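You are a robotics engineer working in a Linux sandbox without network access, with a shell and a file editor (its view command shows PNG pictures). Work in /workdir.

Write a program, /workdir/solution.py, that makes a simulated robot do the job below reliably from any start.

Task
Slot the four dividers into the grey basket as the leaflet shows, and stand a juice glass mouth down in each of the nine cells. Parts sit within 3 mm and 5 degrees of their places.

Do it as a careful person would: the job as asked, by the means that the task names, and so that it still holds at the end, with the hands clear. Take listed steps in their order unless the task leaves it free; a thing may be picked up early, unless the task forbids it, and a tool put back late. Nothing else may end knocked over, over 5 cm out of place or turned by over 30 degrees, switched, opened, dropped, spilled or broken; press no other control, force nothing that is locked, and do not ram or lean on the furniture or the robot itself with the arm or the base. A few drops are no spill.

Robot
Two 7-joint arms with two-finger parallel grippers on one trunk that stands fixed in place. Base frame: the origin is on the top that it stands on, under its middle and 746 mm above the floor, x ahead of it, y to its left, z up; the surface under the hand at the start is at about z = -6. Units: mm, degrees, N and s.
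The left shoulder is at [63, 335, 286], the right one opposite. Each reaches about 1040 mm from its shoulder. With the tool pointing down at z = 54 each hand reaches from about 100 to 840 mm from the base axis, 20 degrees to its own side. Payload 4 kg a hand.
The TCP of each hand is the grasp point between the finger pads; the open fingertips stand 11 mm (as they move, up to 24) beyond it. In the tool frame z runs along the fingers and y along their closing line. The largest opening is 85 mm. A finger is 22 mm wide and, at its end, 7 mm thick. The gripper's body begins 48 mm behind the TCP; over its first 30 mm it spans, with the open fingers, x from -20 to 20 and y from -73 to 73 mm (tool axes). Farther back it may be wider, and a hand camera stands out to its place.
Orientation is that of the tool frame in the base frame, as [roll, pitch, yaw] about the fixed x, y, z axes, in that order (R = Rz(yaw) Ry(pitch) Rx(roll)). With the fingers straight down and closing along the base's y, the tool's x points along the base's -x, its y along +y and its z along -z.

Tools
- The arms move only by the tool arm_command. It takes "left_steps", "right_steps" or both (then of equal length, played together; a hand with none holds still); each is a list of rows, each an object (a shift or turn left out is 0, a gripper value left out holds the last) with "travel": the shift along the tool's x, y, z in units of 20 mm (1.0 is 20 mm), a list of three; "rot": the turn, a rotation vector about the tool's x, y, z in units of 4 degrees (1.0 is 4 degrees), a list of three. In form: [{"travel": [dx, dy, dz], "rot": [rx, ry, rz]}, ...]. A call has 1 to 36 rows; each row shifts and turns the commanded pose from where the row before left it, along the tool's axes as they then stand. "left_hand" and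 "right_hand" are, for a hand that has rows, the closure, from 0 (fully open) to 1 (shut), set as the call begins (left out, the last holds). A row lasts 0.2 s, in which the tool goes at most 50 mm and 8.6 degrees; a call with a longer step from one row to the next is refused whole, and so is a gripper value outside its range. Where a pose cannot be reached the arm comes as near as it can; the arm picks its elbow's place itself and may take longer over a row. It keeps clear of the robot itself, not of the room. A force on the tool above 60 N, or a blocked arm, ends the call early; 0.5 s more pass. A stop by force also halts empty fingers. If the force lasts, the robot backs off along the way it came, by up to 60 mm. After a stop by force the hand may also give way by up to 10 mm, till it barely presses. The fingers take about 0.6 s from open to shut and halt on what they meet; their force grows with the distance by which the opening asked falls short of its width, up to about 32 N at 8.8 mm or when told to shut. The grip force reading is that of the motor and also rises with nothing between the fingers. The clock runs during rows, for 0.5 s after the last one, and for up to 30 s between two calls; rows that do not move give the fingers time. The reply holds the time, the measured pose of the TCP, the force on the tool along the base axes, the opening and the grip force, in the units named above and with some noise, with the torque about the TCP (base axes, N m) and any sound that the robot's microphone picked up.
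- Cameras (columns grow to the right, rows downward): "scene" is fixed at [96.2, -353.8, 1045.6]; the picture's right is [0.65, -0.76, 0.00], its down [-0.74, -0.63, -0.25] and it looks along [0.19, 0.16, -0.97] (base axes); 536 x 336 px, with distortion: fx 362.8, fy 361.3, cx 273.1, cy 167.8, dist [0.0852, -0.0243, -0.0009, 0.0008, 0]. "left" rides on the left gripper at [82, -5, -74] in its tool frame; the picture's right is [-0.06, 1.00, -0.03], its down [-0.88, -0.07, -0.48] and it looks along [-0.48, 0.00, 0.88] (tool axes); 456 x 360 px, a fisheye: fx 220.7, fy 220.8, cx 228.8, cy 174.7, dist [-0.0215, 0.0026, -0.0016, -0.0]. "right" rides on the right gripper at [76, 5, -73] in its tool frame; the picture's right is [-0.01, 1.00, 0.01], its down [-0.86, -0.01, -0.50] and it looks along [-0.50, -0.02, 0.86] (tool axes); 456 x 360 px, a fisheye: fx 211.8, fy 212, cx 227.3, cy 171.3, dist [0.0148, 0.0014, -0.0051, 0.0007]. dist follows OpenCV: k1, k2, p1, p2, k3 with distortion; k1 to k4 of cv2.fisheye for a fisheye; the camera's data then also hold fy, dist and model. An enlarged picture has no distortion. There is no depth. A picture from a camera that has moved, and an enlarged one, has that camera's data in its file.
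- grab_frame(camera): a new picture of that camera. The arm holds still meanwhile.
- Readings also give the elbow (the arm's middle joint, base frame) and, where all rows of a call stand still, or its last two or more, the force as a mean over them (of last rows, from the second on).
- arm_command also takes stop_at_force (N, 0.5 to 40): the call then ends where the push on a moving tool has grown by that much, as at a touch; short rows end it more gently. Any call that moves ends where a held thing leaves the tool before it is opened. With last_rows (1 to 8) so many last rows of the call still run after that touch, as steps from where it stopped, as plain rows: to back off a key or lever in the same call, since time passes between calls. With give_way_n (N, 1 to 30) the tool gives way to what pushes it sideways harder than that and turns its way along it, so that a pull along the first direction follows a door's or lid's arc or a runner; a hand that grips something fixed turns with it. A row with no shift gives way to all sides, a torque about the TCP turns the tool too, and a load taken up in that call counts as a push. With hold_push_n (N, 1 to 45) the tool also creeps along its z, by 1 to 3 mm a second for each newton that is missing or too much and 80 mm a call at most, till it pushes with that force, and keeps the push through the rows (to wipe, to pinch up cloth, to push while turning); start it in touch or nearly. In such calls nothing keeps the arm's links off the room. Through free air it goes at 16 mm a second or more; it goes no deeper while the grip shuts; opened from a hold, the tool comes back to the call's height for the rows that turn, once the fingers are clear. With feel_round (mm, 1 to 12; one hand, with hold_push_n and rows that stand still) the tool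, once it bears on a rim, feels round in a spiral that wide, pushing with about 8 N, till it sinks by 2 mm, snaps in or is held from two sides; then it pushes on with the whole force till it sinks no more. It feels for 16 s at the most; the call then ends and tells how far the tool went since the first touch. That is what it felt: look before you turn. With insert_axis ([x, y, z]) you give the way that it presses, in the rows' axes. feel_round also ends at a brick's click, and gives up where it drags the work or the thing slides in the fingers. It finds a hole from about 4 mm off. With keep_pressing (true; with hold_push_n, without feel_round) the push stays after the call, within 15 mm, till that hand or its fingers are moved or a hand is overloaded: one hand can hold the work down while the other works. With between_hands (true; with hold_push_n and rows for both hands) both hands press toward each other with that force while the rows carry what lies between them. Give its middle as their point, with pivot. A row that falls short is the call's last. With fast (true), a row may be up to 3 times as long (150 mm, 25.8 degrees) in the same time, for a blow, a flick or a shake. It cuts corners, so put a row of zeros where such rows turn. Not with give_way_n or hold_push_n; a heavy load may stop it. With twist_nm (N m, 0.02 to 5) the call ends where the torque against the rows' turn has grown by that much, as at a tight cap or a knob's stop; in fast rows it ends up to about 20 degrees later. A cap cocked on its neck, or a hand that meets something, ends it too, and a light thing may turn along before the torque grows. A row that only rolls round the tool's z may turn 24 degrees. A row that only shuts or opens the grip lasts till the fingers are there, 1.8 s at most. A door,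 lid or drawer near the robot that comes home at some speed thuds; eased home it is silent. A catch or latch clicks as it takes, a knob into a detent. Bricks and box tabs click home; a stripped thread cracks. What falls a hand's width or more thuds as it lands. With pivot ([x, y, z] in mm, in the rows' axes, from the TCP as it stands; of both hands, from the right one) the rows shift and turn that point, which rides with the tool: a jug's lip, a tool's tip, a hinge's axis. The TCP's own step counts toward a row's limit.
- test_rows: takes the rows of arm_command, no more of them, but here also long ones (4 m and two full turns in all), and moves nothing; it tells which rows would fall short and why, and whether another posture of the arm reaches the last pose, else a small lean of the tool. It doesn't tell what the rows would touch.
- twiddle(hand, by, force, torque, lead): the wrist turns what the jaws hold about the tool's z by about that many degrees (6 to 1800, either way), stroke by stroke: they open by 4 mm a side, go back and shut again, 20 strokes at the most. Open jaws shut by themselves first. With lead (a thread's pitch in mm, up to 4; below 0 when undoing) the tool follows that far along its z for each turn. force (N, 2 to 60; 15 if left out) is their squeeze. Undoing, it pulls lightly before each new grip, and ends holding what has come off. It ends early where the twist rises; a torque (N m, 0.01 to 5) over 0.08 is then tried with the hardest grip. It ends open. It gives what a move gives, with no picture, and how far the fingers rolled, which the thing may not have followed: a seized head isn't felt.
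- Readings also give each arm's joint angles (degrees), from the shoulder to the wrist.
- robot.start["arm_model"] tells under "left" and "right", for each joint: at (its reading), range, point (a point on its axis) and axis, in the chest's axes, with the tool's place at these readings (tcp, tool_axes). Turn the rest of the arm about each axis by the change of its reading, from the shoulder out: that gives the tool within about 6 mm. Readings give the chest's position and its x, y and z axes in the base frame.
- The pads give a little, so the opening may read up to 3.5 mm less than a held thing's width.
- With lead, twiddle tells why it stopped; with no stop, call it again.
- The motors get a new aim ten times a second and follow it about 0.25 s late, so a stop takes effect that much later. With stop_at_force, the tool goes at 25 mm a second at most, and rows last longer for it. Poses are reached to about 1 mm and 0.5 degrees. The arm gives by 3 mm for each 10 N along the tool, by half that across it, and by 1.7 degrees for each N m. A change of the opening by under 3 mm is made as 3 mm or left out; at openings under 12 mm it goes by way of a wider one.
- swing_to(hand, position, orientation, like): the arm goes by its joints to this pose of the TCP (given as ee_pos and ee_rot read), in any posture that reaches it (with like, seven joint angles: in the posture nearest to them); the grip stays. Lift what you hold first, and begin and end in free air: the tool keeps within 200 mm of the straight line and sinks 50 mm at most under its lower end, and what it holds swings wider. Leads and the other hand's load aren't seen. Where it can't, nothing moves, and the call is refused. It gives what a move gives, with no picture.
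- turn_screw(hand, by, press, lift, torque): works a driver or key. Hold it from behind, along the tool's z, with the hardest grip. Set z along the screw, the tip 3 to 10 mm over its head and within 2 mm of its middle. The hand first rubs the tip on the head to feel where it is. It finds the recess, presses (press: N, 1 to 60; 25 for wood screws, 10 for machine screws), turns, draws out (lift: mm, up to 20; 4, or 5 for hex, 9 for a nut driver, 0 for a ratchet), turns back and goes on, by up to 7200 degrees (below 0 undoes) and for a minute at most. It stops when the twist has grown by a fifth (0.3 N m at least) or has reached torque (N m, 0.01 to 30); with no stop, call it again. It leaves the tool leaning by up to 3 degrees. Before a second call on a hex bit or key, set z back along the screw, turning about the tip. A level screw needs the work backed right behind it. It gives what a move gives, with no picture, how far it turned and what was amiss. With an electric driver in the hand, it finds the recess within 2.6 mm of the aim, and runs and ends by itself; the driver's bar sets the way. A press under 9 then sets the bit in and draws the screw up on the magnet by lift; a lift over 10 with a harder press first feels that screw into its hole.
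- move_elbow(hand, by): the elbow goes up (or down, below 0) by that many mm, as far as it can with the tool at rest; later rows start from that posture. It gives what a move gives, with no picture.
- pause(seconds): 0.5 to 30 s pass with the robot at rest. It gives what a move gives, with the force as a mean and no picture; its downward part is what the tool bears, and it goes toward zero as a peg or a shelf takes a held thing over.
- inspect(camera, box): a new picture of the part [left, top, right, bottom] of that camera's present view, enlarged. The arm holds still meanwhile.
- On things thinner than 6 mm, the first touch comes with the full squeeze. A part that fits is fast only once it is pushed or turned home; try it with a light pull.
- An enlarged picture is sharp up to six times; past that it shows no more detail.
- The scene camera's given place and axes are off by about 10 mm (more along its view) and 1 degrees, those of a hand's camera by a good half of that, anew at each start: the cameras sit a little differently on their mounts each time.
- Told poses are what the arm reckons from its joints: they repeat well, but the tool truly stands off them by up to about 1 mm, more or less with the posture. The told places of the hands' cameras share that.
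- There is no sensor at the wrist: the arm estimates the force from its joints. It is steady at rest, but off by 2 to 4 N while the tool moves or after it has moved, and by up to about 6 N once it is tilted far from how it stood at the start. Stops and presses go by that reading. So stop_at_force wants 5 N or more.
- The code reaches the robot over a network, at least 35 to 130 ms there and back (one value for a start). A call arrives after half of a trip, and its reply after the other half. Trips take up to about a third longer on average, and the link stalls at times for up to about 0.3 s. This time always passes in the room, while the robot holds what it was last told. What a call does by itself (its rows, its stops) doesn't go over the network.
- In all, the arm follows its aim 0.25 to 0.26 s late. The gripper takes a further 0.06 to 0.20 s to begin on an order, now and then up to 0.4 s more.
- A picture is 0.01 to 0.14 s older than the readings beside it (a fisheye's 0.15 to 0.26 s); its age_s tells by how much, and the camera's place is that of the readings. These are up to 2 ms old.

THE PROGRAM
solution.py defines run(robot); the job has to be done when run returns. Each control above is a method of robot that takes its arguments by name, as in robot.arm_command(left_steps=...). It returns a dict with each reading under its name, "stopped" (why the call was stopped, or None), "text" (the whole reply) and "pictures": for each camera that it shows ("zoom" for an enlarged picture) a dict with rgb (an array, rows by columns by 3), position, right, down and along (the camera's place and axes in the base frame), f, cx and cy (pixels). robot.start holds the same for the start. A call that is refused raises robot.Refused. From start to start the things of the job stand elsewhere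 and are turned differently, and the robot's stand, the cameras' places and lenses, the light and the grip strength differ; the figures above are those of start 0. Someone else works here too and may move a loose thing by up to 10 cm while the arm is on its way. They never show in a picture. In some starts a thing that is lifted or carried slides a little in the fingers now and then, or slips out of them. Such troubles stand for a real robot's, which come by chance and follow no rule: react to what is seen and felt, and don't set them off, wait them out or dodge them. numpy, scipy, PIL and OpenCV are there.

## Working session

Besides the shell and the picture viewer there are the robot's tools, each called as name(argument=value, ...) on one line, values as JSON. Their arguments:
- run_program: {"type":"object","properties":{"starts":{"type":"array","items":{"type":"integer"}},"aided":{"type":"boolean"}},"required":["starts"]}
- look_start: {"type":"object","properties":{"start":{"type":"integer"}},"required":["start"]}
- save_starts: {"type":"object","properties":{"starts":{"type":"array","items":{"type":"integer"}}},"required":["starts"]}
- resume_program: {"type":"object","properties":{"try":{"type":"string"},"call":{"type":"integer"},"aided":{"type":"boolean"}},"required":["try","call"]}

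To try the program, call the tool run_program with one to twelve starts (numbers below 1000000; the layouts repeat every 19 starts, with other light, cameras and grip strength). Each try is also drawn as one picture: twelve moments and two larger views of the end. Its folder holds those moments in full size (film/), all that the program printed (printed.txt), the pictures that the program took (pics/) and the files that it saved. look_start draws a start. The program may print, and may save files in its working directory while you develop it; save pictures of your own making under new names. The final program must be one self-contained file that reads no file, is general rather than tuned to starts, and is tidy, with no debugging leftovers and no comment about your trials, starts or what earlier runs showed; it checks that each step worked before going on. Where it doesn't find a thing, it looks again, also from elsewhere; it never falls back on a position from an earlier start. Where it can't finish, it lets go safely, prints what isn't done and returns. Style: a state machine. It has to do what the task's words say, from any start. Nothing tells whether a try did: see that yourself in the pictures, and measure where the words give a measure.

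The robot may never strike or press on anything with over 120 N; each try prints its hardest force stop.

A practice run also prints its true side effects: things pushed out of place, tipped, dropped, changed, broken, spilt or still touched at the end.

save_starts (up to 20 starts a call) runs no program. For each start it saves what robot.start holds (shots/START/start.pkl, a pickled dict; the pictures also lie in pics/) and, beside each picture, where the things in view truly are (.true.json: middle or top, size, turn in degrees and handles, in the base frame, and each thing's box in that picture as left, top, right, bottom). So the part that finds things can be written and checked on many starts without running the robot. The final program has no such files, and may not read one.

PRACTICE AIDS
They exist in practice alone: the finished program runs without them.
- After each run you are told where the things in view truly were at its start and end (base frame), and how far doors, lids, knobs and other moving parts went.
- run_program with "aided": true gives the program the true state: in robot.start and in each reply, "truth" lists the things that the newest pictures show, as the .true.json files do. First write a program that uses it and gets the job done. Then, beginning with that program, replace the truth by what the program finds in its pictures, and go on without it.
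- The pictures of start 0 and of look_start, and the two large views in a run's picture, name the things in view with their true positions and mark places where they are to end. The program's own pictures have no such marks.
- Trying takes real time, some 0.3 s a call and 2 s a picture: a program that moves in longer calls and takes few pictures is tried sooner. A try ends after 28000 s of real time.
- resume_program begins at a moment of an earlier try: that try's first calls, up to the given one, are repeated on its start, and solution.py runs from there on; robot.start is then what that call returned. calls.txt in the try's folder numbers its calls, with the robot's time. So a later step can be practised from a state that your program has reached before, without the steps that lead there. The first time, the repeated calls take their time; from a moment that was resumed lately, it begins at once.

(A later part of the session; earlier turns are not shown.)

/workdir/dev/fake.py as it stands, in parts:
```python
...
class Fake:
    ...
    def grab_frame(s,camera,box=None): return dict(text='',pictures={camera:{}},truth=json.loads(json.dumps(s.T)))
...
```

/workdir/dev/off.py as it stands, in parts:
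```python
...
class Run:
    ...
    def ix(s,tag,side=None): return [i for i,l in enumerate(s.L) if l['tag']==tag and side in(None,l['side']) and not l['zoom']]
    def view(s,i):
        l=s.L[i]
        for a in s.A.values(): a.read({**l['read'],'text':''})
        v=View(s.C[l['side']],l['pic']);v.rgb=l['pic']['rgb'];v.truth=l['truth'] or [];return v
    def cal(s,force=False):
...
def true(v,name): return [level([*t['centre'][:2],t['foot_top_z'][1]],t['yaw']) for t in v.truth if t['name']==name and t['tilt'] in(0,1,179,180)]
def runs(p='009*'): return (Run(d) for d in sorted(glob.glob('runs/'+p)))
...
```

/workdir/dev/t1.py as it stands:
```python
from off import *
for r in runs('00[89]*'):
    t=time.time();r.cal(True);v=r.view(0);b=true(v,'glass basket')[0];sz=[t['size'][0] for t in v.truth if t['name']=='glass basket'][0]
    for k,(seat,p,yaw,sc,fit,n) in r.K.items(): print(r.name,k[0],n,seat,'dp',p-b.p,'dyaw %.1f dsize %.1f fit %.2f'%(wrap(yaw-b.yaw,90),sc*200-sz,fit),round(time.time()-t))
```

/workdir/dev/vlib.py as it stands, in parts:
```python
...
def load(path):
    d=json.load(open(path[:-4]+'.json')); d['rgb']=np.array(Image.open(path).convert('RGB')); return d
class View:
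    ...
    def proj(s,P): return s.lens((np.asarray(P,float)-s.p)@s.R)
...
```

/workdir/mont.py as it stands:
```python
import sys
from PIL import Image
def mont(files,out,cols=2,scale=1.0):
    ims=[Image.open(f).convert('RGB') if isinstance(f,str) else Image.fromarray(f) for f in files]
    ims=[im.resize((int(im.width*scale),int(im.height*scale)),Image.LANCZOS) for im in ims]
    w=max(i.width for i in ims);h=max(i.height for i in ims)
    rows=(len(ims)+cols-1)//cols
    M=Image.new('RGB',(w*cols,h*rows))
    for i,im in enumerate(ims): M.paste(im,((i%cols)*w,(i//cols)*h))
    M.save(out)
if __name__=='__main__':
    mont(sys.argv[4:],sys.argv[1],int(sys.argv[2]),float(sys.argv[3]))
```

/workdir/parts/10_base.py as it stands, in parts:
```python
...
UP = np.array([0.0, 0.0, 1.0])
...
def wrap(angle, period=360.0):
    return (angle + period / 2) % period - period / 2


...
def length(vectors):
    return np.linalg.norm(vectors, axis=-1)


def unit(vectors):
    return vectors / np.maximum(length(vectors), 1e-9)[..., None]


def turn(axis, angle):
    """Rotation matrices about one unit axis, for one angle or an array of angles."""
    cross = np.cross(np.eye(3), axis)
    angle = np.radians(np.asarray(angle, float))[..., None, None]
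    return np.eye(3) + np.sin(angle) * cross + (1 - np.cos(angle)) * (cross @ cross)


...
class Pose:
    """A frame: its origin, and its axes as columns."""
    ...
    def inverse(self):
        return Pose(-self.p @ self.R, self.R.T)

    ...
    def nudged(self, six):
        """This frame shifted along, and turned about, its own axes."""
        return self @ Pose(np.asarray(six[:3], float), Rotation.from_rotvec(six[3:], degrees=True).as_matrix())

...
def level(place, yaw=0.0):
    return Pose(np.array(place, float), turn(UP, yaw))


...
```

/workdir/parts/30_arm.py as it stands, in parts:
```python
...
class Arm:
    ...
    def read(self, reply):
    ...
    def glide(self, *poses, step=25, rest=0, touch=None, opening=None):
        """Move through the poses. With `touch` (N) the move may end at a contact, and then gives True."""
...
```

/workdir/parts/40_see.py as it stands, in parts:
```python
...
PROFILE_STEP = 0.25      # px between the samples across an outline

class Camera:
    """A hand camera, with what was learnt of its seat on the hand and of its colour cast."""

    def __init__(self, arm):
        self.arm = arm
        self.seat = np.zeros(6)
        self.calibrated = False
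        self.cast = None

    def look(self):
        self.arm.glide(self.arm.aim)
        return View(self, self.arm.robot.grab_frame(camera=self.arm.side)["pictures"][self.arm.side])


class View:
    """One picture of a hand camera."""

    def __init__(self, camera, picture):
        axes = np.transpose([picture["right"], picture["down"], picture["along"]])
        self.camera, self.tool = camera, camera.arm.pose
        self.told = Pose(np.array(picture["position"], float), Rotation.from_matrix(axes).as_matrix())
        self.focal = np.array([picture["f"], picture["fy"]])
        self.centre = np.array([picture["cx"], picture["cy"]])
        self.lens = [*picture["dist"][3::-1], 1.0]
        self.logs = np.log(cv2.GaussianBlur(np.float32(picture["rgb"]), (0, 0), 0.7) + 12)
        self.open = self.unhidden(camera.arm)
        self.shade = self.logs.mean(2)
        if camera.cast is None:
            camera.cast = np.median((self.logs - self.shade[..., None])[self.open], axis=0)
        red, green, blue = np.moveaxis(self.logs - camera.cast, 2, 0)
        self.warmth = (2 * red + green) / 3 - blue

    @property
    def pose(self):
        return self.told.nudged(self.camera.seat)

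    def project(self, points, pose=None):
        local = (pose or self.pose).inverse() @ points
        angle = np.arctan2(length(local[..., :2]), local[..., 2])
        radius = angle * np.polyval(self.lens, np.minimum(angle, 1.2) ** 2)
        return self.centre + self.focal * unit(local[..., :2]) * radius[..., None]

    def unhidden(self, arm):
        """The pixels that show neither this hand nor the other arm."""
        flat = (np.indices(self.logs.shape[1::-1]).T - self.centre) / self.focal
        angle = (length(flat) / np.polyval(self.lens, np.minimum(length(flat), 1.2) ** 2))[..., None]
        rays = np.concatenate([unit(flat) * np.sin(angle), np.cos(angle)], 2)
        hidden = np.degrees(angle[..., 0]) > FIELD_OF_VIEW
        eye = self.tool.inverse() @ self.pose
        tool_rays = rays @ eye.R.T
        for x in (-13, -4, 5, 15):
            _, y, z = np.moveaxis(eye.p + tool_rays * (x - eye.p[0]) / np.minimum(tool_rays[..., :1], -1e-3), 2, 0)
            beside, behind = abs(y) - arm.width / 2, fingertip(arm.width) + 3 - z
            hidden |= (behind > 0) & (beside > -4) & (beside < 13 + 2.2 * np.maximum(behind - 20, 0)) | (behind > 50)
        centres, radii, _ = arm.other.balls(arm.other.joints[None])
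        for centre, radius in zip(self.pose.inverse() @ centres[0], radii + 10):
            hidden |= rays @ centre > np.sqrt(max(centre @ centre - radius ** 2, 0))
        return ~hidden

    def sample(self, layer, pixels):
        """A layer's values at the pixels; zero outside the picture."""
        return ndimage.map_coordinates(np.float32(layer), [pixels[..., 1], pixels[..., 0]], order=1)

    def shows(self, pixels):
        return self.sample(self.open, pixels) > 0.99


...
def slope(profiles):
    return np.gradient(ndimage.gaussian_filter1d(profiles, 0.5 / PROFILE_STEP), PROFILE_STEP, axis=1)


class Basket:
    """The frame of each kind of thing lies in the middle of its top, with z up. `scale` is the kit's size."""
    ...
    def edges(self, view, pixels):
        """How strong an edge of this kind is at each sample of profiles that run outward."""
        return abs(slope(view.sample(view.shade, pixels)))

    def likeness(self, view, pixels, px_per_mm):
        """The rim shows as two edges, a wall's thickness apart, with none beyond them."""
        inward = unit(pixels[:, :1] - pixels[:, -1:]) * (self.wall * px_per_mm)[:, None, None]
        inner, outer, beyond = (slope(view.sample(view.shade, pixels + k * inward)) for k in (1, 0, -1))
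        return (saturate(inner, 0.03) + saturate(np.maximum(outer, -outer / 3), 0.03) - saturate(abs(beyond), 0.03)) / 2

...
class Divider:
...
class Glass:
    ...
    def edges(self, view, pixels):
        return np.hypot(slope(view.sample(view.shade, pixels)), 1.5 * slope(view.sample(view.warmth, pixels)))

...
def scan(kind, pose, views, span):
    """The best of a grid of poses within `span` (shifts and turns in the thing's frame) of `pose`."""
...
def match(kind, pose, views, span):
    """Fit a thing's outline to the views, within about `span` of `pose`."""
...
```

View /workdir/v.png

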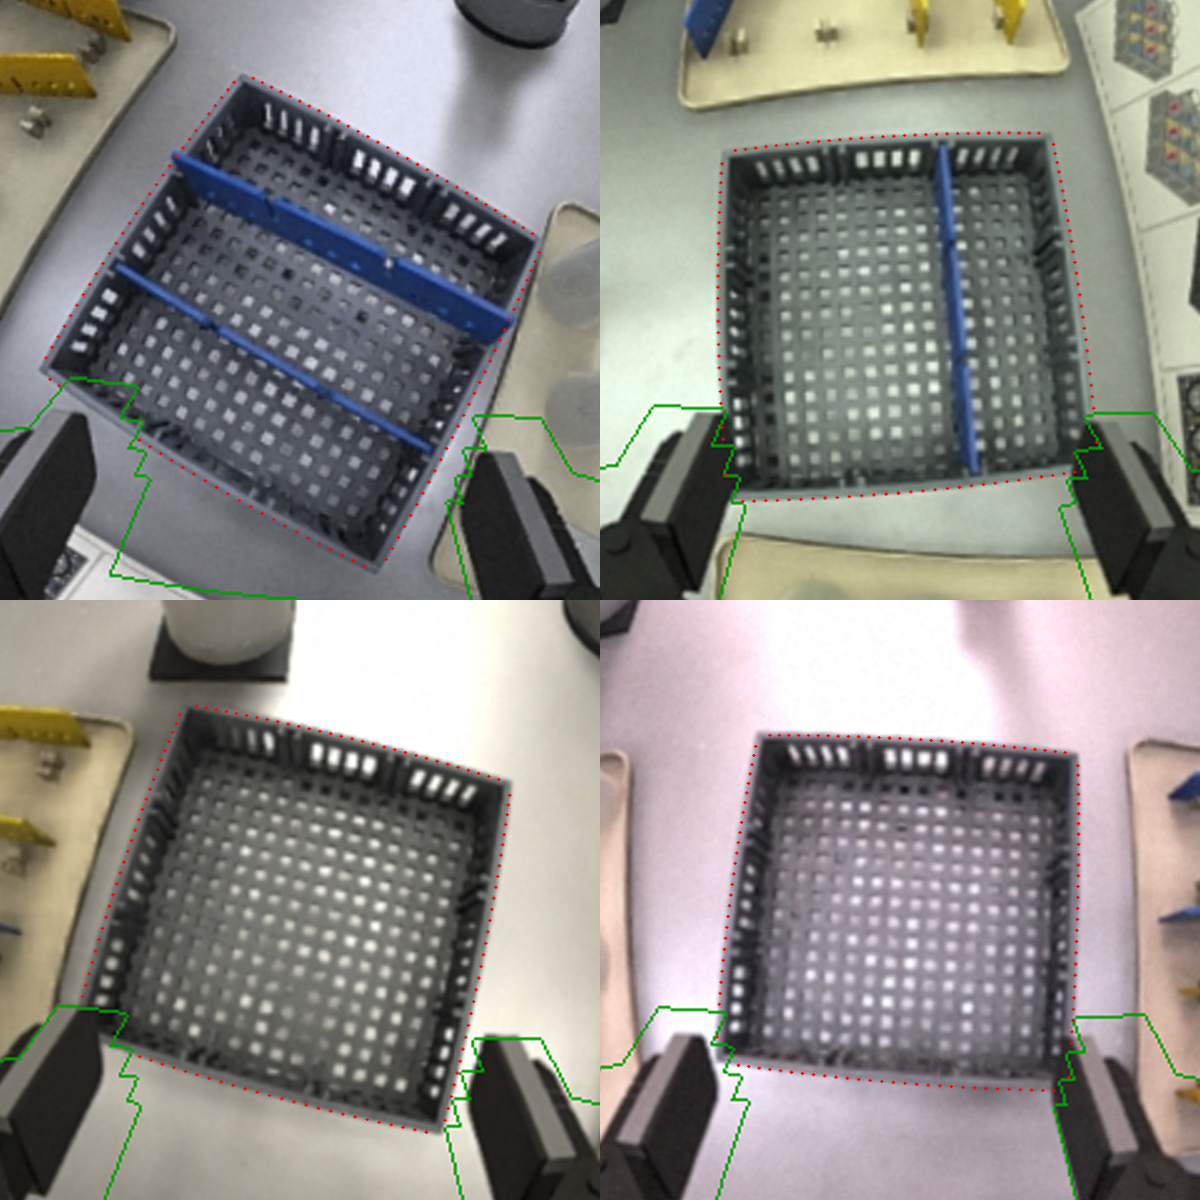

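```bash
cd /workdir; cat > dev/t3.py <<'E'
from off import *
for d,k in [('009_start27','right'),('009_start36','left'),('009_start36','right'),('009_start28','left')]:
    r=Run('runs/'+d).cal();B=r.B[k];s=r.K[k][3]
    for i in r.ix('cal',k)[::2]:
        v=r.view(i);a=np.arange(-76,76.1,.5);X,Y=np.meshgrid(a,a);o=v.sample(np.exp(v.shade),v.project(B@(np.stack([X,Y,0*X-49.5],-1)*s)));res=[]
        for ax in(0,1):
            p=o.mean(ax);p-=ndimage.gaussian_filter1d(p,20);ps=np.arange(11,14,.005);F=(np.exp(-2j*np.pi*a/ps[:,None])*p*np.hanning(len(a))).sum(1);j=abs(F).argmax();res+=['%.3f ph %.0f'%(ps[j],np.degrees(np.angle(F[j]))%360)]
        print(d,k,res)
E
python3 dev/t3.py
```

```text
009_start27 right ['12.265 ph 223', '12.485 ph 176']
009_start27 right ['12.655 ph 170', '12.635 ph 189']
009_start27 right ['12.510 ph 190', '12.620 ph 169']
009_start36 left ['12.795 ph 197', '12.665 ph 185']
009_start36 left ['12.700 ph 189', '12.670 ph 175']
009_start36 left ['12.625 ph 171', '12.690 ph 177']
009_start36 right ['12.485 ph 209', '12.590 ph 196']
009_start36 right ['12.605 ph 199', '12.565 ph 162']
009_start28 left ['12.395 ph 218', '12.550 ph 177']
009_start28 left ['12.655 ph 192', '12.555 ph 154']
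009_start28 left ['12.560 ph 166', '12.630 ph 176']
```

```bash
cd /workdir; python3 - <<'E'
s=open('parts/40_see.py').read()
old=s[s.index("class Camera:"):s.index("        hidden = np.degrees")]
new='''class Camera:
    """A hand camera, with what was learnt of its seat on the hand and of its colour casts."""

    def __init__(self, arm):
        self.arm = arm
        self.seat = np.zeros(6)
        self.casts = {}

    def look(self):
        self.arm.glide(self.arm.aim)
        return View(self, self.arm.robot.grab_frame(camera=self.arm.side)["pictures"][self.arm.side])

    def enlarge(self, view, places):
        """An enlarged view of these places, as a list that is empty if the present view doesn't show them."""
        pixels = np.clip(view.project(places), 0, view.open.shape[::-1])
        if np.ptp(pixels, axis=0).min() < 20:
            return []
        box = [int(edge) for edge in (*pixels.min(0), *pixels.max(0))]
        return [View(self, self.arm.robot.inspect(camera=self.arm.side, box=box)["pictures"]["zoom"])]


class View:
    """One picture of a hand camera."""

    def __init__(self, camera, picture):
        axes = np.transpose([picture["right"], picture["down"], picture["along"]])
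        self.camera, self.tool = camera, camera.arm.pose
        self.told = Pose(np.array(picture["position"], float), Rotation.from_matrix(axes).as_matrix())
        self.focal = np.array([picture["f"], picture.get("fy", picture["f"])])
        self.centre = np.array([picture["cx"], picture["cy"]])
        self.fisheye = picture.get("model") == "fisheye"
        self.lens = [*picture["dist"][3::-1], 1.0] if self.fisheye else None
        colours = cv2.GaussianBlur(np.float32(picture["rgb"]), (0, 0), 0.6) + 12
        self.open = self.unhidden(camera.arm, colours.shape[1::-1])
        self.shade = colours.mean(2)
        self.warmth = np.log(colours) @ np.float32([2 / 3, 1 / 3, -1])
        self.warmth -= camera.casts.setdefault(self.fisheye, np.median(self.warmth[self.open]))

    @property
    def pose(self):
        return self.told.nudged(self.camera.seat)

    def project(self, points, pose=None):
        local = (pose or self.pose).inverse() @ points
        angle = np.minimum(np.arctan2(length(local[..., :2]), local[..., 2]), 1.3)
        radius = angle * np.polyval(self.lens, angle ** 2) if self.fisheye else np.tan(angle)
        return self.centre + self.focal * unit(local[..., :2]) * radius[..., None]

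    def unhidden(self, arm, size):
        """The pixels that show neither this hand nor the other arm."""
        flat = (np.indices(size).T - self.centre) / self.focal
        radius = length(flat)[..., None]
        angle = radius / np.polyval(self.lens, np.minimum(radius, 1.2) ** 2) if self.fisheye else np.arctan(radius)
        rays = np.concatenate([unit(flat) * np.sin(angle), np.cos(angle)], 2)
'''
s=s.replace(old,new)
s=s.replace('''    def shows(self''','''    def contrast(self, pixels):
        """The slope of the brightness along profiles, as a share of the brightness about there."""
        profiles = self.sample(self.shade, pixels)
        return slope(profiles) / (ndimage.maximum_filter1d(profiles, int(12 / PROFILE_STEP)) + 10)

    def shows(self''')
s=s.replace("return abs(slope(view.sample(view.shade, pixels)))","return abs(view.contrast(pixels))").replace("(slope(view.sample(view.shade, pixels + k * inward)) for","(view.contrast(pixels + k * inward) for").replace("np.hypot(slope(view.sample(view.shade, pixels)),","np.hypot(view.contrast(pixels),")
open('parts/40_see.py','w').write(s)
E
cat > dev/t3.py <<'E'
from off import *
for r in runs():
  o=[]
  for i in r.ix('over divider')[:1]+r.ix('over glass')[:1]:
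    v,z=r.view(i),r.view(i+1);g=np.indices(z.open.shape[::-1]).T;P=z.pose@np.concatenate([(g-z.centre)/z.focal,np.ones_like(g[...,:1])],2)
    w=v.sample(v.shade,v.project(P));hp=lambda a:cv2.GaussianBlur(a,(0,0),1.5)-cv2.GaussianBlur(a,(0,0),6)
    _,M=cv2.findTransformECC(hp(z.shade),hp(w),np.eye(2,3,dtype=np.float32),cv2.MOTION_AFFINE)
    c=M@[*z.centre,1]-z.centre;print(r.name,'shift %.2f %.2f zoom px, ratio %.2f, scale %.4f %.4f'%(*c,z.focal[0]/v.focal[0],M[0,0],M[1,1]))
E
python3 dev/t3.py; python3 dev/t1.py
```

```text
009_start20 shift -0.36 -0.60 zoom px, ratio 1.36, scale 1.0014 1.0042
009_start20 shift -0.47 -0.38 zoom px, ratio 1.37, scale 1.0021 1.0014
009_start21 shift -0.61 -0.55 zoom px, ratio 1.39, scale 1.0007 1.0010
009_start21 shift -0.57 -0.62 zoom px, ratio 1.39, scale 1.0024 1.0016
009_start22 shift -0.46 -0.61 zoom px, ratio 1.41, scale 1.0014 1.0042
009_start22 shift -0.52 -0.43 zoom px, ratio 1.39, scale 1.0016 1.0030
009_start23 shift -0.59 -0.40 zoom px, ratio 1.40, scale 1.0016 1.0016
009_start23 shift -0.52 -0.44 zoom px, ratio 1.43, scale 1.0010 1.0019
009_start24 shift -0.54 -0.58 zoom px, ratio 1.39, scale 1.0022 1.0039
009_start24 shift -0.44 -0.51 zoom px, ratio 1.34, scale 1.0009 1.0031
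009_start27 shift -0.54 -0.40 zoom px, ratio 1.38, scale 1.0020 1.0017
009_start27 shift -0.60 -0.46 zoom px, ratio 1.45, scale 1.0019 1.0027
009_start28 shift -0.58 -0.49 zoom px, ratio 1.39, scale 1.0016 1.0026
009_start28 shift -0.39 -0.43 zoom px, ratio 1.32, scale 1.0008 1.0015
009_start36 shift -0.52 -0.41 zoom px, ratio 1.32, scale 1.0022 1.0030
009_start36 shift -0.53 -0.50 zoom px, ratio 1.37, scale 1.0010 1.0017
008_start0 r 5 [-4.   3.  -6.3 -0.1  0.1  0.4] dp [ 0.7  0.1 -0.2] dyaw 0.5 dsize -1.6 fit 0.78 2
008_start17 l 5 [-0.4  1.7 13.  -0.   1.4 -0.3] dp [-1.7 -1.  -1.4] dyaw -0.0 dsize -4.1 fit 0.64 5
008_start17 r 4 [ 7.3  1.3 -8.5 -0.1 -0.1 -0.6] dp [ 0.2 -1.1 -0.8] dyaw 0.8 dsize -0.4 fit 0.80 5
009_start20 l 5 [-4.3  0.4  8.7  0.2  0.1 -0.2] dp [ 0.9 -0.5 -0.8] dyaw -0.1 dsize 0.5 fit 0.77 5
009_start20 r 5 [  1.    3.6 -14.7  -0.1  -0.4  -0.8] dp [ 0.8 -0.2 -3.8] dyaw 0.1 dsize 5.2 fit 0.71 5
009_start21 r 5 [ 1.9  8.1  3.7 -0.6  0.   0.5] dp [ 0.4 -0.5 -1.1] dyaw -0.4 dsize -0.3 fit 0.88 3
009_start22 l 5 [ 4.5  0.  -4.7 -0.1  0.4  0.9] dp [ 0.2  0.8 -0.2] dyaw -0.3 dsize -3.5 fit 0.82 5
009_start22 r 5 [ 3.6  2.6 -1.  -0.7 -0.5 -0.3] dp [ 0.4  1.4 -0.6] dyaw -0.4 dsize -6.9 fit 0.74 5
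009_start23 l 5 [ 2.3 -0.6 -5.2 -0.1  0.8 -0.4] dp [ 1.   0.3 -0.6] dyaw -0.1 dsize -0.7 fit 0.93 5
009_start23 r 5 [-4.4  6.6 -2.4 -0.2  0.2  0.1] dp [ 0.6  0.4 -0.4] dyaw -0.4 dsize 0.2 fit 0.92 5
009_start24 l 5 [-1.9 -1.2 -5.  -0.3  0.2 -0.4] dp [-1.   0.5  0.6] dyaw -0.3 dsize -1.0 fit 0.89 5
009_start24 r 4 [ 0.9 -0.4 -4.9  0.1  0.4 -0.3] dp [ 0.1 -0.1 -1.6] dyaw -0.0 dsize 0.1 fit 0.75 5
009_start27 l 5 [-0.7 -7.9 -4.1 -0.5  0.1 -0.4] dp [ 0.4 -0.4 -1.2] dyaw 0.6 dsize -0.0 fit 0.86 6
009_start27 r 5 [ 3.7  3.6  7.8 -0.4 -0.3  0.3] dp [-0.2  0.9 -0.9] dyaw -0.0 dsize 1.5 fit 0.93 6
009_start28 l 5 [ 3.2 -0.7 -7.8  0.1  0.1 -0.4] dp [-0.3 -0.1 -0.8] dyaw 0.5 dsize -0.3 fit 0.83 5
009_start28 r 5 [  2.1  -2.5 -13.2  -0.6   0.2   0.1] dp [-0.4 -0.  -1.5] dyaw 0.1 dsize 1.1 fit 0.80 5
009_start36 l 5 [ 6.2  3.6 -1.7 -0.6  0.3 -0. ] dp [-0.4 -0.3 -0.6] dyaw 0.3 dsize 1.9 fit 0.90 5
009_start36 r 4 [ 0.9 -1.9 -6.7 -0.1  0.4  0. ] dp [-0.3 -0.4  0.3] dyaw 0.2 dsize 0.6 fit 0.84 5
```

```bash
cd /workdir; cat > dev/t3.py <<'E'
import sys;sys.path+=['dev']
from vlib import *
from scipy import ndimage
D='runs/003_start3/pics/'
for a,b in [('004_left','005'),('007_left','008'),('010_left','012'),('014_left','015'),('017_left','018')]:
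    v,z=View(load(D+a+'.png')),View(load(D+b+'_zoom.png'));g=np.indices(z.rgb.shape[1::-1]).T;uv=v.proj(v.p+100*z.rays(g)@z.R@v.R.T)
    w=ndimage.map_coordinates(v.rgb.mean(2),[uv[...,1],uv[...,0]],order=1).astype(np.float32);r=z.f[0]/v.f[0]
    hp=lambda a:cv2.GaussianBlur(a,(0,0),1.5*r)-cv2.GaussianBlur(a,(0,0),6*r)
    m=np.zeros(w.shape,np.uint8);m[20:-20,20:-20]=1
    _,M=cv2.findTransformECC(hp(z.rgb.mean(2).astype(np.float32)),hp(w),np.eye(2,3,dtype=np.float32),cv2.MOTION_AFFINE,(3,100,1e-6),m)
    mid=np.array(w.shape[::-1])/2;print(w.shape,'shift mid',(M@[*mid,1]-mid).round(2),'ratio %.2f scale %.4f %.4f'%(r,M[0,0],M[1,1]),z.c,(v.p-z.p).round(1))
E
python3 dev/t3.py
```

```text
(456, 456) shift mid [-1.53 -0.3 ] ratio 1.99 scale 1.0035 1.0006 [234.4 212.5] [ 0.1  0.  -0.1]
(456, 456) shift mid [-4.82 -2.4 ] ratio 3.54 scale 1.0043 1.0024 [237.7 164.2] [ 0.   0.  -0.1]
(456, 456) shift mid [-5.56 -2.29] ratio 3.97 scale 1.0095 1.0095 [239.4 510.9] [ 0.2 -0.1  0.3]
(456, 456) shift mid [-2.35 -1.96] ratio 3.54 scale 0.9999 1.0009 [237.7 164.2] [0.  0.  0.1]
(456, 456) shift mid [ 0.46 -2.97] ratio 3.97 scale 1.0125 1.0050 [239.4 510.9] [-0.2  0.   0.2]
```

```bash
cd /workdir; cat > parts/45_find.py <<'E'


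# ---------------------------------------------------------------- searching the bench

def bench_grid(step, z):
    x, y = np.meshgrid(np.arange(90, 660, step), np.arange(-700, 700, step), indexing="ij")
    return np.stack([x, y, np.full(x.shape, z)], -1)


def footprints(kind, chart, grid, yaws, border):
    """Poses, best first, at which the chart is high within a thing's footprint and low in a border round it."""
    step = grid[1, 0, 0] - grid[0, 0, 0]
    count = int((1.42 * kind.half + border[1]) / step)
    patch = np.moveaxis(np.mgrid[-count:count + 1, -count:count + 1, -1:0], 0, -1)[:, :, 0] * step
    scores = []
    for yaw in yaws:
        gap = kind.gap(patch @ turn(UP, yaw))
        inside, around = gap < step / 2, (gap > border[0]) & (gap < border[1])
        scores.append(cv2.filter2D(np.float32(chart), -1, np.float32(inside / inside.sum() - around / around.sum())))
    scores = np.array(scores)
    peaks = np.argwhere((scores > 0.15) & (scores == ndimage.maximum_filter(scores, 9, mode="wrap")))
    return [level(grid[i, j], yaws[k]) for k, i, j in peaks[np.argsort(-scores[tuple(peaks.T)])]]


def find_basket(view, kind, z, z_span):
    """The basket is a dark square with a rim."""
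    grid = bench_grid(5, z)
    pixels = view.project(grid)
    darkness = -np.log(view.sample(view.shade, pixels) / np.median(view.shade[view.open]) + 0.3)
    found = [match(kind, pose, [view], [18, 18, z_span, 0, 0, 6])
             for pose in footprints(kind, np.where(view.shows(pixels), darkness, -0.1), grid, range(-45, 45, 3), (8, 30))[:3]]
    return max((thing for thing in found if thing.fit > 0.5 and thing.shown > 0.5),
               key=lambda thing: thing.fit * thing.shown, default=None)


def find_dividers(views, kind, z):
    """Upright dividers, with their tops at height z, show their colour all the way up in every view."""
    grid = bench_grid(2.5, z)
    colour, shown = np.zeros((2, *grid.shape[:2]))
    for view in views:
        layer = ndimage.maximum_filter(kind.colour(view.warmth), 2)
        for depth in (0.1, 0.35, 0.65, 0.85):
            pixels = view.project(grid - depth * kind.height * UP)
            colour += view.sample(layer * view.open, pixels)
            shown += view.sample(view.open, pixels)
    found = []
    for pose in footprints(kind, (colour / np.maximum(shown, 4)) ** 3, grid, range(0, 180, 2), (6, 14))[:60]:
        if all(thing.gap(pose.p) > 12 for thing in found):
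            found.append(match(kind, pose, views, [25, 5, 3, 0, 0, 3]))
    return [thing for thing in found if thing.fit > 0.6 and thing.shown > 1.2]


def find_glasses(views, kind, z):
    """Glasses, with their bases at height z, show the same outline in the views from near by."""
    candidates = []
    for place in bench_grid(24, z).reshape(-1, 3):
        near = [view for view in views if length((view.pose.p - place)[:2]) < 1.3 * (view.pose.p[2] - z)]
        if len(near) > 1:
            candidates.append((scan(kind, level(place), near, [13, 13, 0, 0, 0, 0]), near))
    found = []
    for thing, near in sorted(candidates, key=lambda candidate: -candidate[0].fit):
        if thing.fit > 0.3 and thing.shown > 1.2 and all(other.gap(thing.pose.p) > kind.half for other in found):
            found.append(replace(match(kind, thing.pose, near, [3, 3, 2, 0, 0, 0]), shown=thing.fit))
    return found
E
cat > dev/t4.py <<'E'
from off import *
for r in runs('00[89]*'):
    o=[]
    for i in r.ix('survey'):
        v=r.view(i);b=true(v,'glass basket')[0];t=time.time();B=find_basket(v,Basket(1.),48,32)
        o+=[B and ((B.pose.p-b.p).round(),round(wrap(B.pose.yaw-b.yaw,90)),round(B.fit,2),round(B.shown,2))]
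    print(r.name,*[' '.join(map(str,x or ['-'])) for x in o],sep=' | ')
    r.cal();V=[r.view(i) for i in r.ix('over divider')];k=V[0].camera.arm.side;s=r.scale;z=r.B[k].p[2]-54*s+4+48*s
    for n,w in (('long divider',(-.2,-.6)),('cross divider',(.6,1.2))):
        t=time.time();F=find_dividers(V,Divider(n,s,w),z);T=true(V[0],n);o=[]
        for f in F:
            b=min(T,key=lambda b:length(b.p-f.pose.p));o+=['%s %.1f f%.2f s%.1f'%(b.inverse()@f.pose.p,wrap(f.pose.yaw-b.yaw,180),f.fit,f.shown)]
        print('   ',n[0],*o,'w',np.array([v.sample(v.warmth,v.project(b@[[x,0,-12] for x in(-70,-50,50,70)])).mean() for v in V for b in T]),'%.1fs'%(time.time()-t))
E
python3 dev/t4.py
```

```text
008_start0 | [-3. 39. -2.] 0 0.72 0.74 | [114. -11.  -3.] -5 0.71 0.76
    l [ 1.7  2.  -4.1] 0.6 f0.61 s1.5 w [-0.6 -0.4 -0.5 -0.5] 2.2s
    c w [1.1 1.3 0.6 1. ] 2.3s
008_start17 | [ 26. -60. -36.] 0 0.75 1.0 | [ -7. -11.  -1.] 0 0.74 0.92
    l [ 1.8 -2.9 -3.8] 0.6 f0.70 s1.8 w [-0.7 -0.5 -0.4 -0.4] 2.0s
    c [ 2.2 -0.8 -4. ] 1.2 f0.75 s1.7 w [0.8 1.4 0.8 1.6] 1.8s
009_start20 | [-2.  4.  3.] 0 0.94 0.79 | [  5.   0. -16.] -1 0.7 0.86
    l [-2.3  3.1 -3.5] 0.2 f0.61 s1.4 w [-0.5 -0.3 -0.6 -0.4] 2.4s
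    c w [1.1 1.1 0.8 1.3] 2.6s
009_start21 | [ 91. -36.  -7.] 3 0.61 0.77 | [-18. -30. -34.] 1 0.64 1.0
    l w [-0.6 -0.5 -0.5 -0.3] 2.2s
    c w [0.7 1.2 1.1 1. ] 2.1s
009_start22 | [-6. -5. -7.] 0 0.64 0.9 | -
    l w [-0.5 -0.3 -0.7 -0.4] 2.4s
    c [ 0.9 -0.3 -8.7] -0.1 f0.61 s2.0 w [0.9 1.5 0.8 1.1] 2.3s
009_start23 | [-8. -4.  6.] 0 0.6 1.0 | [-13.   3.   0.] 0 0.85 1.0
    l w [-0.5 -0.4 -0.4 -0.3] 2.4s
    c w [0.6 0.8 0.8 1. ] 2.4s
009_start24 | - | [ 4. 55.  3.] 4 0.54 1.0
    l w [-0.4 -0.3 -0.5 -0.3] 2.1s
    c w [1.  0.6 0.7 1.1] 1.8s
009_start27 | [-15.  21.  23.] 0 0.61 0.88 | -
    l w [-0.5 -0.4 -0.7 -0.5] 2.0s
    c w [1.1 0.7 0.8 1.1] 1.9s
009_start28 | [39.  4.  7.] 3 0.71 0.84 | -
    l w [-0.5 -0.4 -0.5 -0.4] 2.6s
    c w [0.9 1.1 0.7 1. ] 2.3s
009_start36 | [-5. -8.  2.] 0 0.85 0.98 | [-29.  12.  25.] 1 0.66 0.94
    l w [-0.6 -0.4 -0.3 -0.3] 1.6s
    c w [0.8 1.2 1.  1. ] 1.7s
```

```bash
cd /workdir && ls && wc -l parts/* dev/* && cat parts/10_base.py parts/20_kin.py
```

```text
dev
m_left.png
m_right.png
m_scene.png
mont.py
parts
pics
runs
shots
solution.py
start0
summ.py
v.png
   84 parts/10_base.py
   74 parts/20_kin.py
  306 parts/30_arm.py
  298 parts/40_see.py
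   64 parts/45_find.py
  168 dev/aided.py
  123 dev/aided2.py
   30 dev/dbg.py
   37 dev/e1.py
   26 dev/e2.py
   10 dev/e3.py
   20 dev/e4.py
   46 dev/fake.py
   21 dev/m1.py
   50 dev/m2.py
   13 dev/m3.py
   15 dev/m4.py
   42 dev/off.py
   25 dev/p1.py
   12 dev/p2.py
   25 dev/p3.py
   30 dev/p4.py
    9 dev/pick.py
    8 dev/show.py
   12 dev/slides.py
    4 dev/t1.py
    9 dev/t2.py
   11 dev/t3.py
   13 dev/t4.py
   39 dev/vlib.py
   37 dev/xlib.py
 1661 total
"""Slot four dividers into the glass basket and stand a glass mouth down in each of its nine cells.

Lengths are in mm, angles in degrees, places in the robot's base frame.
"""
import heapq
import itertools
from dataclasses import dataclass, replace

import cv2
import numpy as np
from scipy import ndimage
from scipy.optimize import least_squares
from scipy.spatial.transform import Rotation

UP = np.array([0.0, 0.0, 1.0])


class Trouble(Exception):
    """A step did not work."""


def wrap(angle, period=360.0):
    return (angle + period / 2) % period - period / 2


def heading(yaw):
    return np.array([np.cos(np.radians(yaw)), np.sin(np.radians(yaw)), 0.0])


def length(vectors):
    return np.linalg.norm(vectors, axis=-1)


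def unit(vectors):
    return vectors / np.maximum(length(vectors), 1e-9)[..., None]


def turn(axis, angle):
    """Rotation matrices about one unit axis, for one angle or an array of angles."""
    cross = np.cross(np.eye(3), axis)
    angle = np.radians(np.asarray(angle, float))[..., None, None]
    return np.eye(3) + np.sin(angle) * cross + (1 - np.cos(angle)) * (cross @ cross)


@dataclass(frozen=True)
class Pose:
    """A frame: its origin, and its axes as columns."""
    p: np.ndarray
    R: np.ndarray

    def __matmul__(self, other):
        if isinstance(other, Pose):
            return Pose(self @ other.p, self.R @ other.R)
        return np.asarray(other, float) @ self.R.T + self.p

    def inverse(self):
        return Pose(-self.p @ self.R, self.R.T)

    def shifted(self, by):
        return Pose(self.p + by, self.R)

    def raised(self, by):
        return self.shifted(by * UP)

    def nudged(self, six):
        """This frame shifted along, and turned about, its own axes."""
        return self @ Pose(np.asarray(six[:3], float), Rotation.from_rotvec(six[3:], degrees=True).as_matrix())

    def angle_to(self, other):
        return np.degrees(Rotation.from_matrix(self.R.T @ other.R).magnitude())

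    @property
    def yaw(self):
        return np.degrees(np.arctan2(self.R[1, 0], self.R[0, 0]))


def level(place, yaw=0.0):
    return Pose(np.array(place, float), turn(UP, yaw))


def pointing_down(place, yaw, lean=0.0):
    """A tool pose with the camera on the side `yaw`; `lean` tips the wrist away from that side."""
    return Pose(np.array(place, float), Rotation.from_euler("xyz", [180, -lean, yaw], degrees=True).as_matrix())


# ---------------------------------------------------------------- kinematics

class Kinematics:
    """Forward and inverse kinematics of one arm, for many postures at once."""

    def __init__(self, start, side):
        model = start["arm_model"][side]
        chest = Pose(np.array(start["chest position"]), np.array(start["chest axes"]).T)
        self.zero = np.array(model["at"])
        self.limits = np.array(model["range"])
        self.points = chest @ model["point"]
        self.axes = unit(np.array(model["axis"]) @ chest.R.T)
        self.tool = chest @ Pose(np.array(model["tcp"]), np.array(model["tool_axes"]).T)
        points, axes, tcp, tool_axes = (a[0] for a in self.forward(np.zeros((1, 7))))
        self.senses = np.sign(axes.sum(1))
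        self.upright_tool = tool_axes
        self.shoulder = np.array([*points[0, :2], points[1, 2]])
        self.upper, self.fore, self.hand = np.diff([*points[[1, 3, 5], 2], tcp[2]])

    def forward(self, joints):
        """The joints' places and axes, the TCP and the tool's axes."""
        R = np.tile(np.eye(3), (len(joints), 1, 1))
        place = np.tile(self.points[0], (len(joints), 1))
        places, axes = [], []
        for k, link in enumerate(np.diff([*self.points, self.tool.p], axis=0)):
            places.append(place)
            axes.append(R @ self.axes[k])
            R = R @ turn(self.axes[k], joints[:, k] - self.zero[k])
            place = place + R @ link
        return np.stack(places, 1), np.stack(axes, 1), place, R @ self.tool.R

    def solve(self, joints, p, R, rounds=3):
        """The postures nearest to `joints` that reach the poses (p, R), and which of them do."""
        for left in range(rounds, -1, -1):
            places, axes, tcp, tool_axes = self.forward(joints)
            miss = np.hstack([(p - tcp) / self.hand, np.cross(tool_axes, R, axis=-2).sum(-1) / 2])
            if not left:
                return joints, length(miss) < 0.01
            jacobian = np.concatenate([np.cross(axes, tcp[:, None] - places) / self.hand, axes], 2)
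            normal = jacobian.transpose(0, 2, 1) @ jacobian + 1e-3 * np.eye(6)
            joints = joints + np.degrees(jacobian @ np.linalg.solve(normal, miss[..., None]))[..., 0]

    def postures(self, p, R, swivel, flipped):
        """Postures for the poses (p, R), and which of them reach.

        The elbow is swung by `swivel` from its highest place; `flipped` turns the shoulder the other way round.
        """
        reach = p - self.hand * R[:, :, 2] - self.shoulder
        span, along = length(reach)[:, None], unit(reach)
        ahead = np.minimum((self.upper ** 2 - self.fore ** 2 + span ** 2) / (2 * span), self.upper - 1)
        high = unit(UP - along * along[:, 2:])
        swivel = np.radians(swivel)[:, None]
        out = high * np.cos(swivel) + np.cross(along, high) * np.sin(swivel)
        elbow = ahead * along + np.sqrt(self.upper ** 2 - ahead ** 2) * out
        upper, fore = unit(elbow), unit(reach - elbow)
        hinge = unit(np.cross(upper, fore))
        bend = np.degrees(np.arccos(np.clip((upper * fore).sum(1), -1, 1)))
        upper_axes = np.stack([np.cross(hinge, upper), hinge, upper], 2)
        wrist_axes = np.stack([np.cross(hinge, fore), hinge, fore], 1) @ R @ self.upright_tool.T
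        joints = np.column_stack([*self.zyz(upper_axes), bend, *self.zyz(wrist_axes)]) * self.senses
        joints[flipped, :3] = joints[flipped, :3] * [1, -1, 1] + [180, 0, 180]
        joints, reached = self.solve(joints, p, R)
        return wrap(joints), reached

    @staticmethod
    def zyz(R):
        return np.degrees([np.arctan2(R[:, 1, 2], R[:, 0, 2]), np.arccos(np.clip(R[:, 2, 2], -1, 1)),
                           np.arctan2(R[:, 2, 1], -R[:, 2, 0])])

    def slack(self, joints):
        """How far each joint is from the nearer end of its range."""
        return np.minimum(joints - self.limits[:, 0], self.limits[:, 1] - joints)
```

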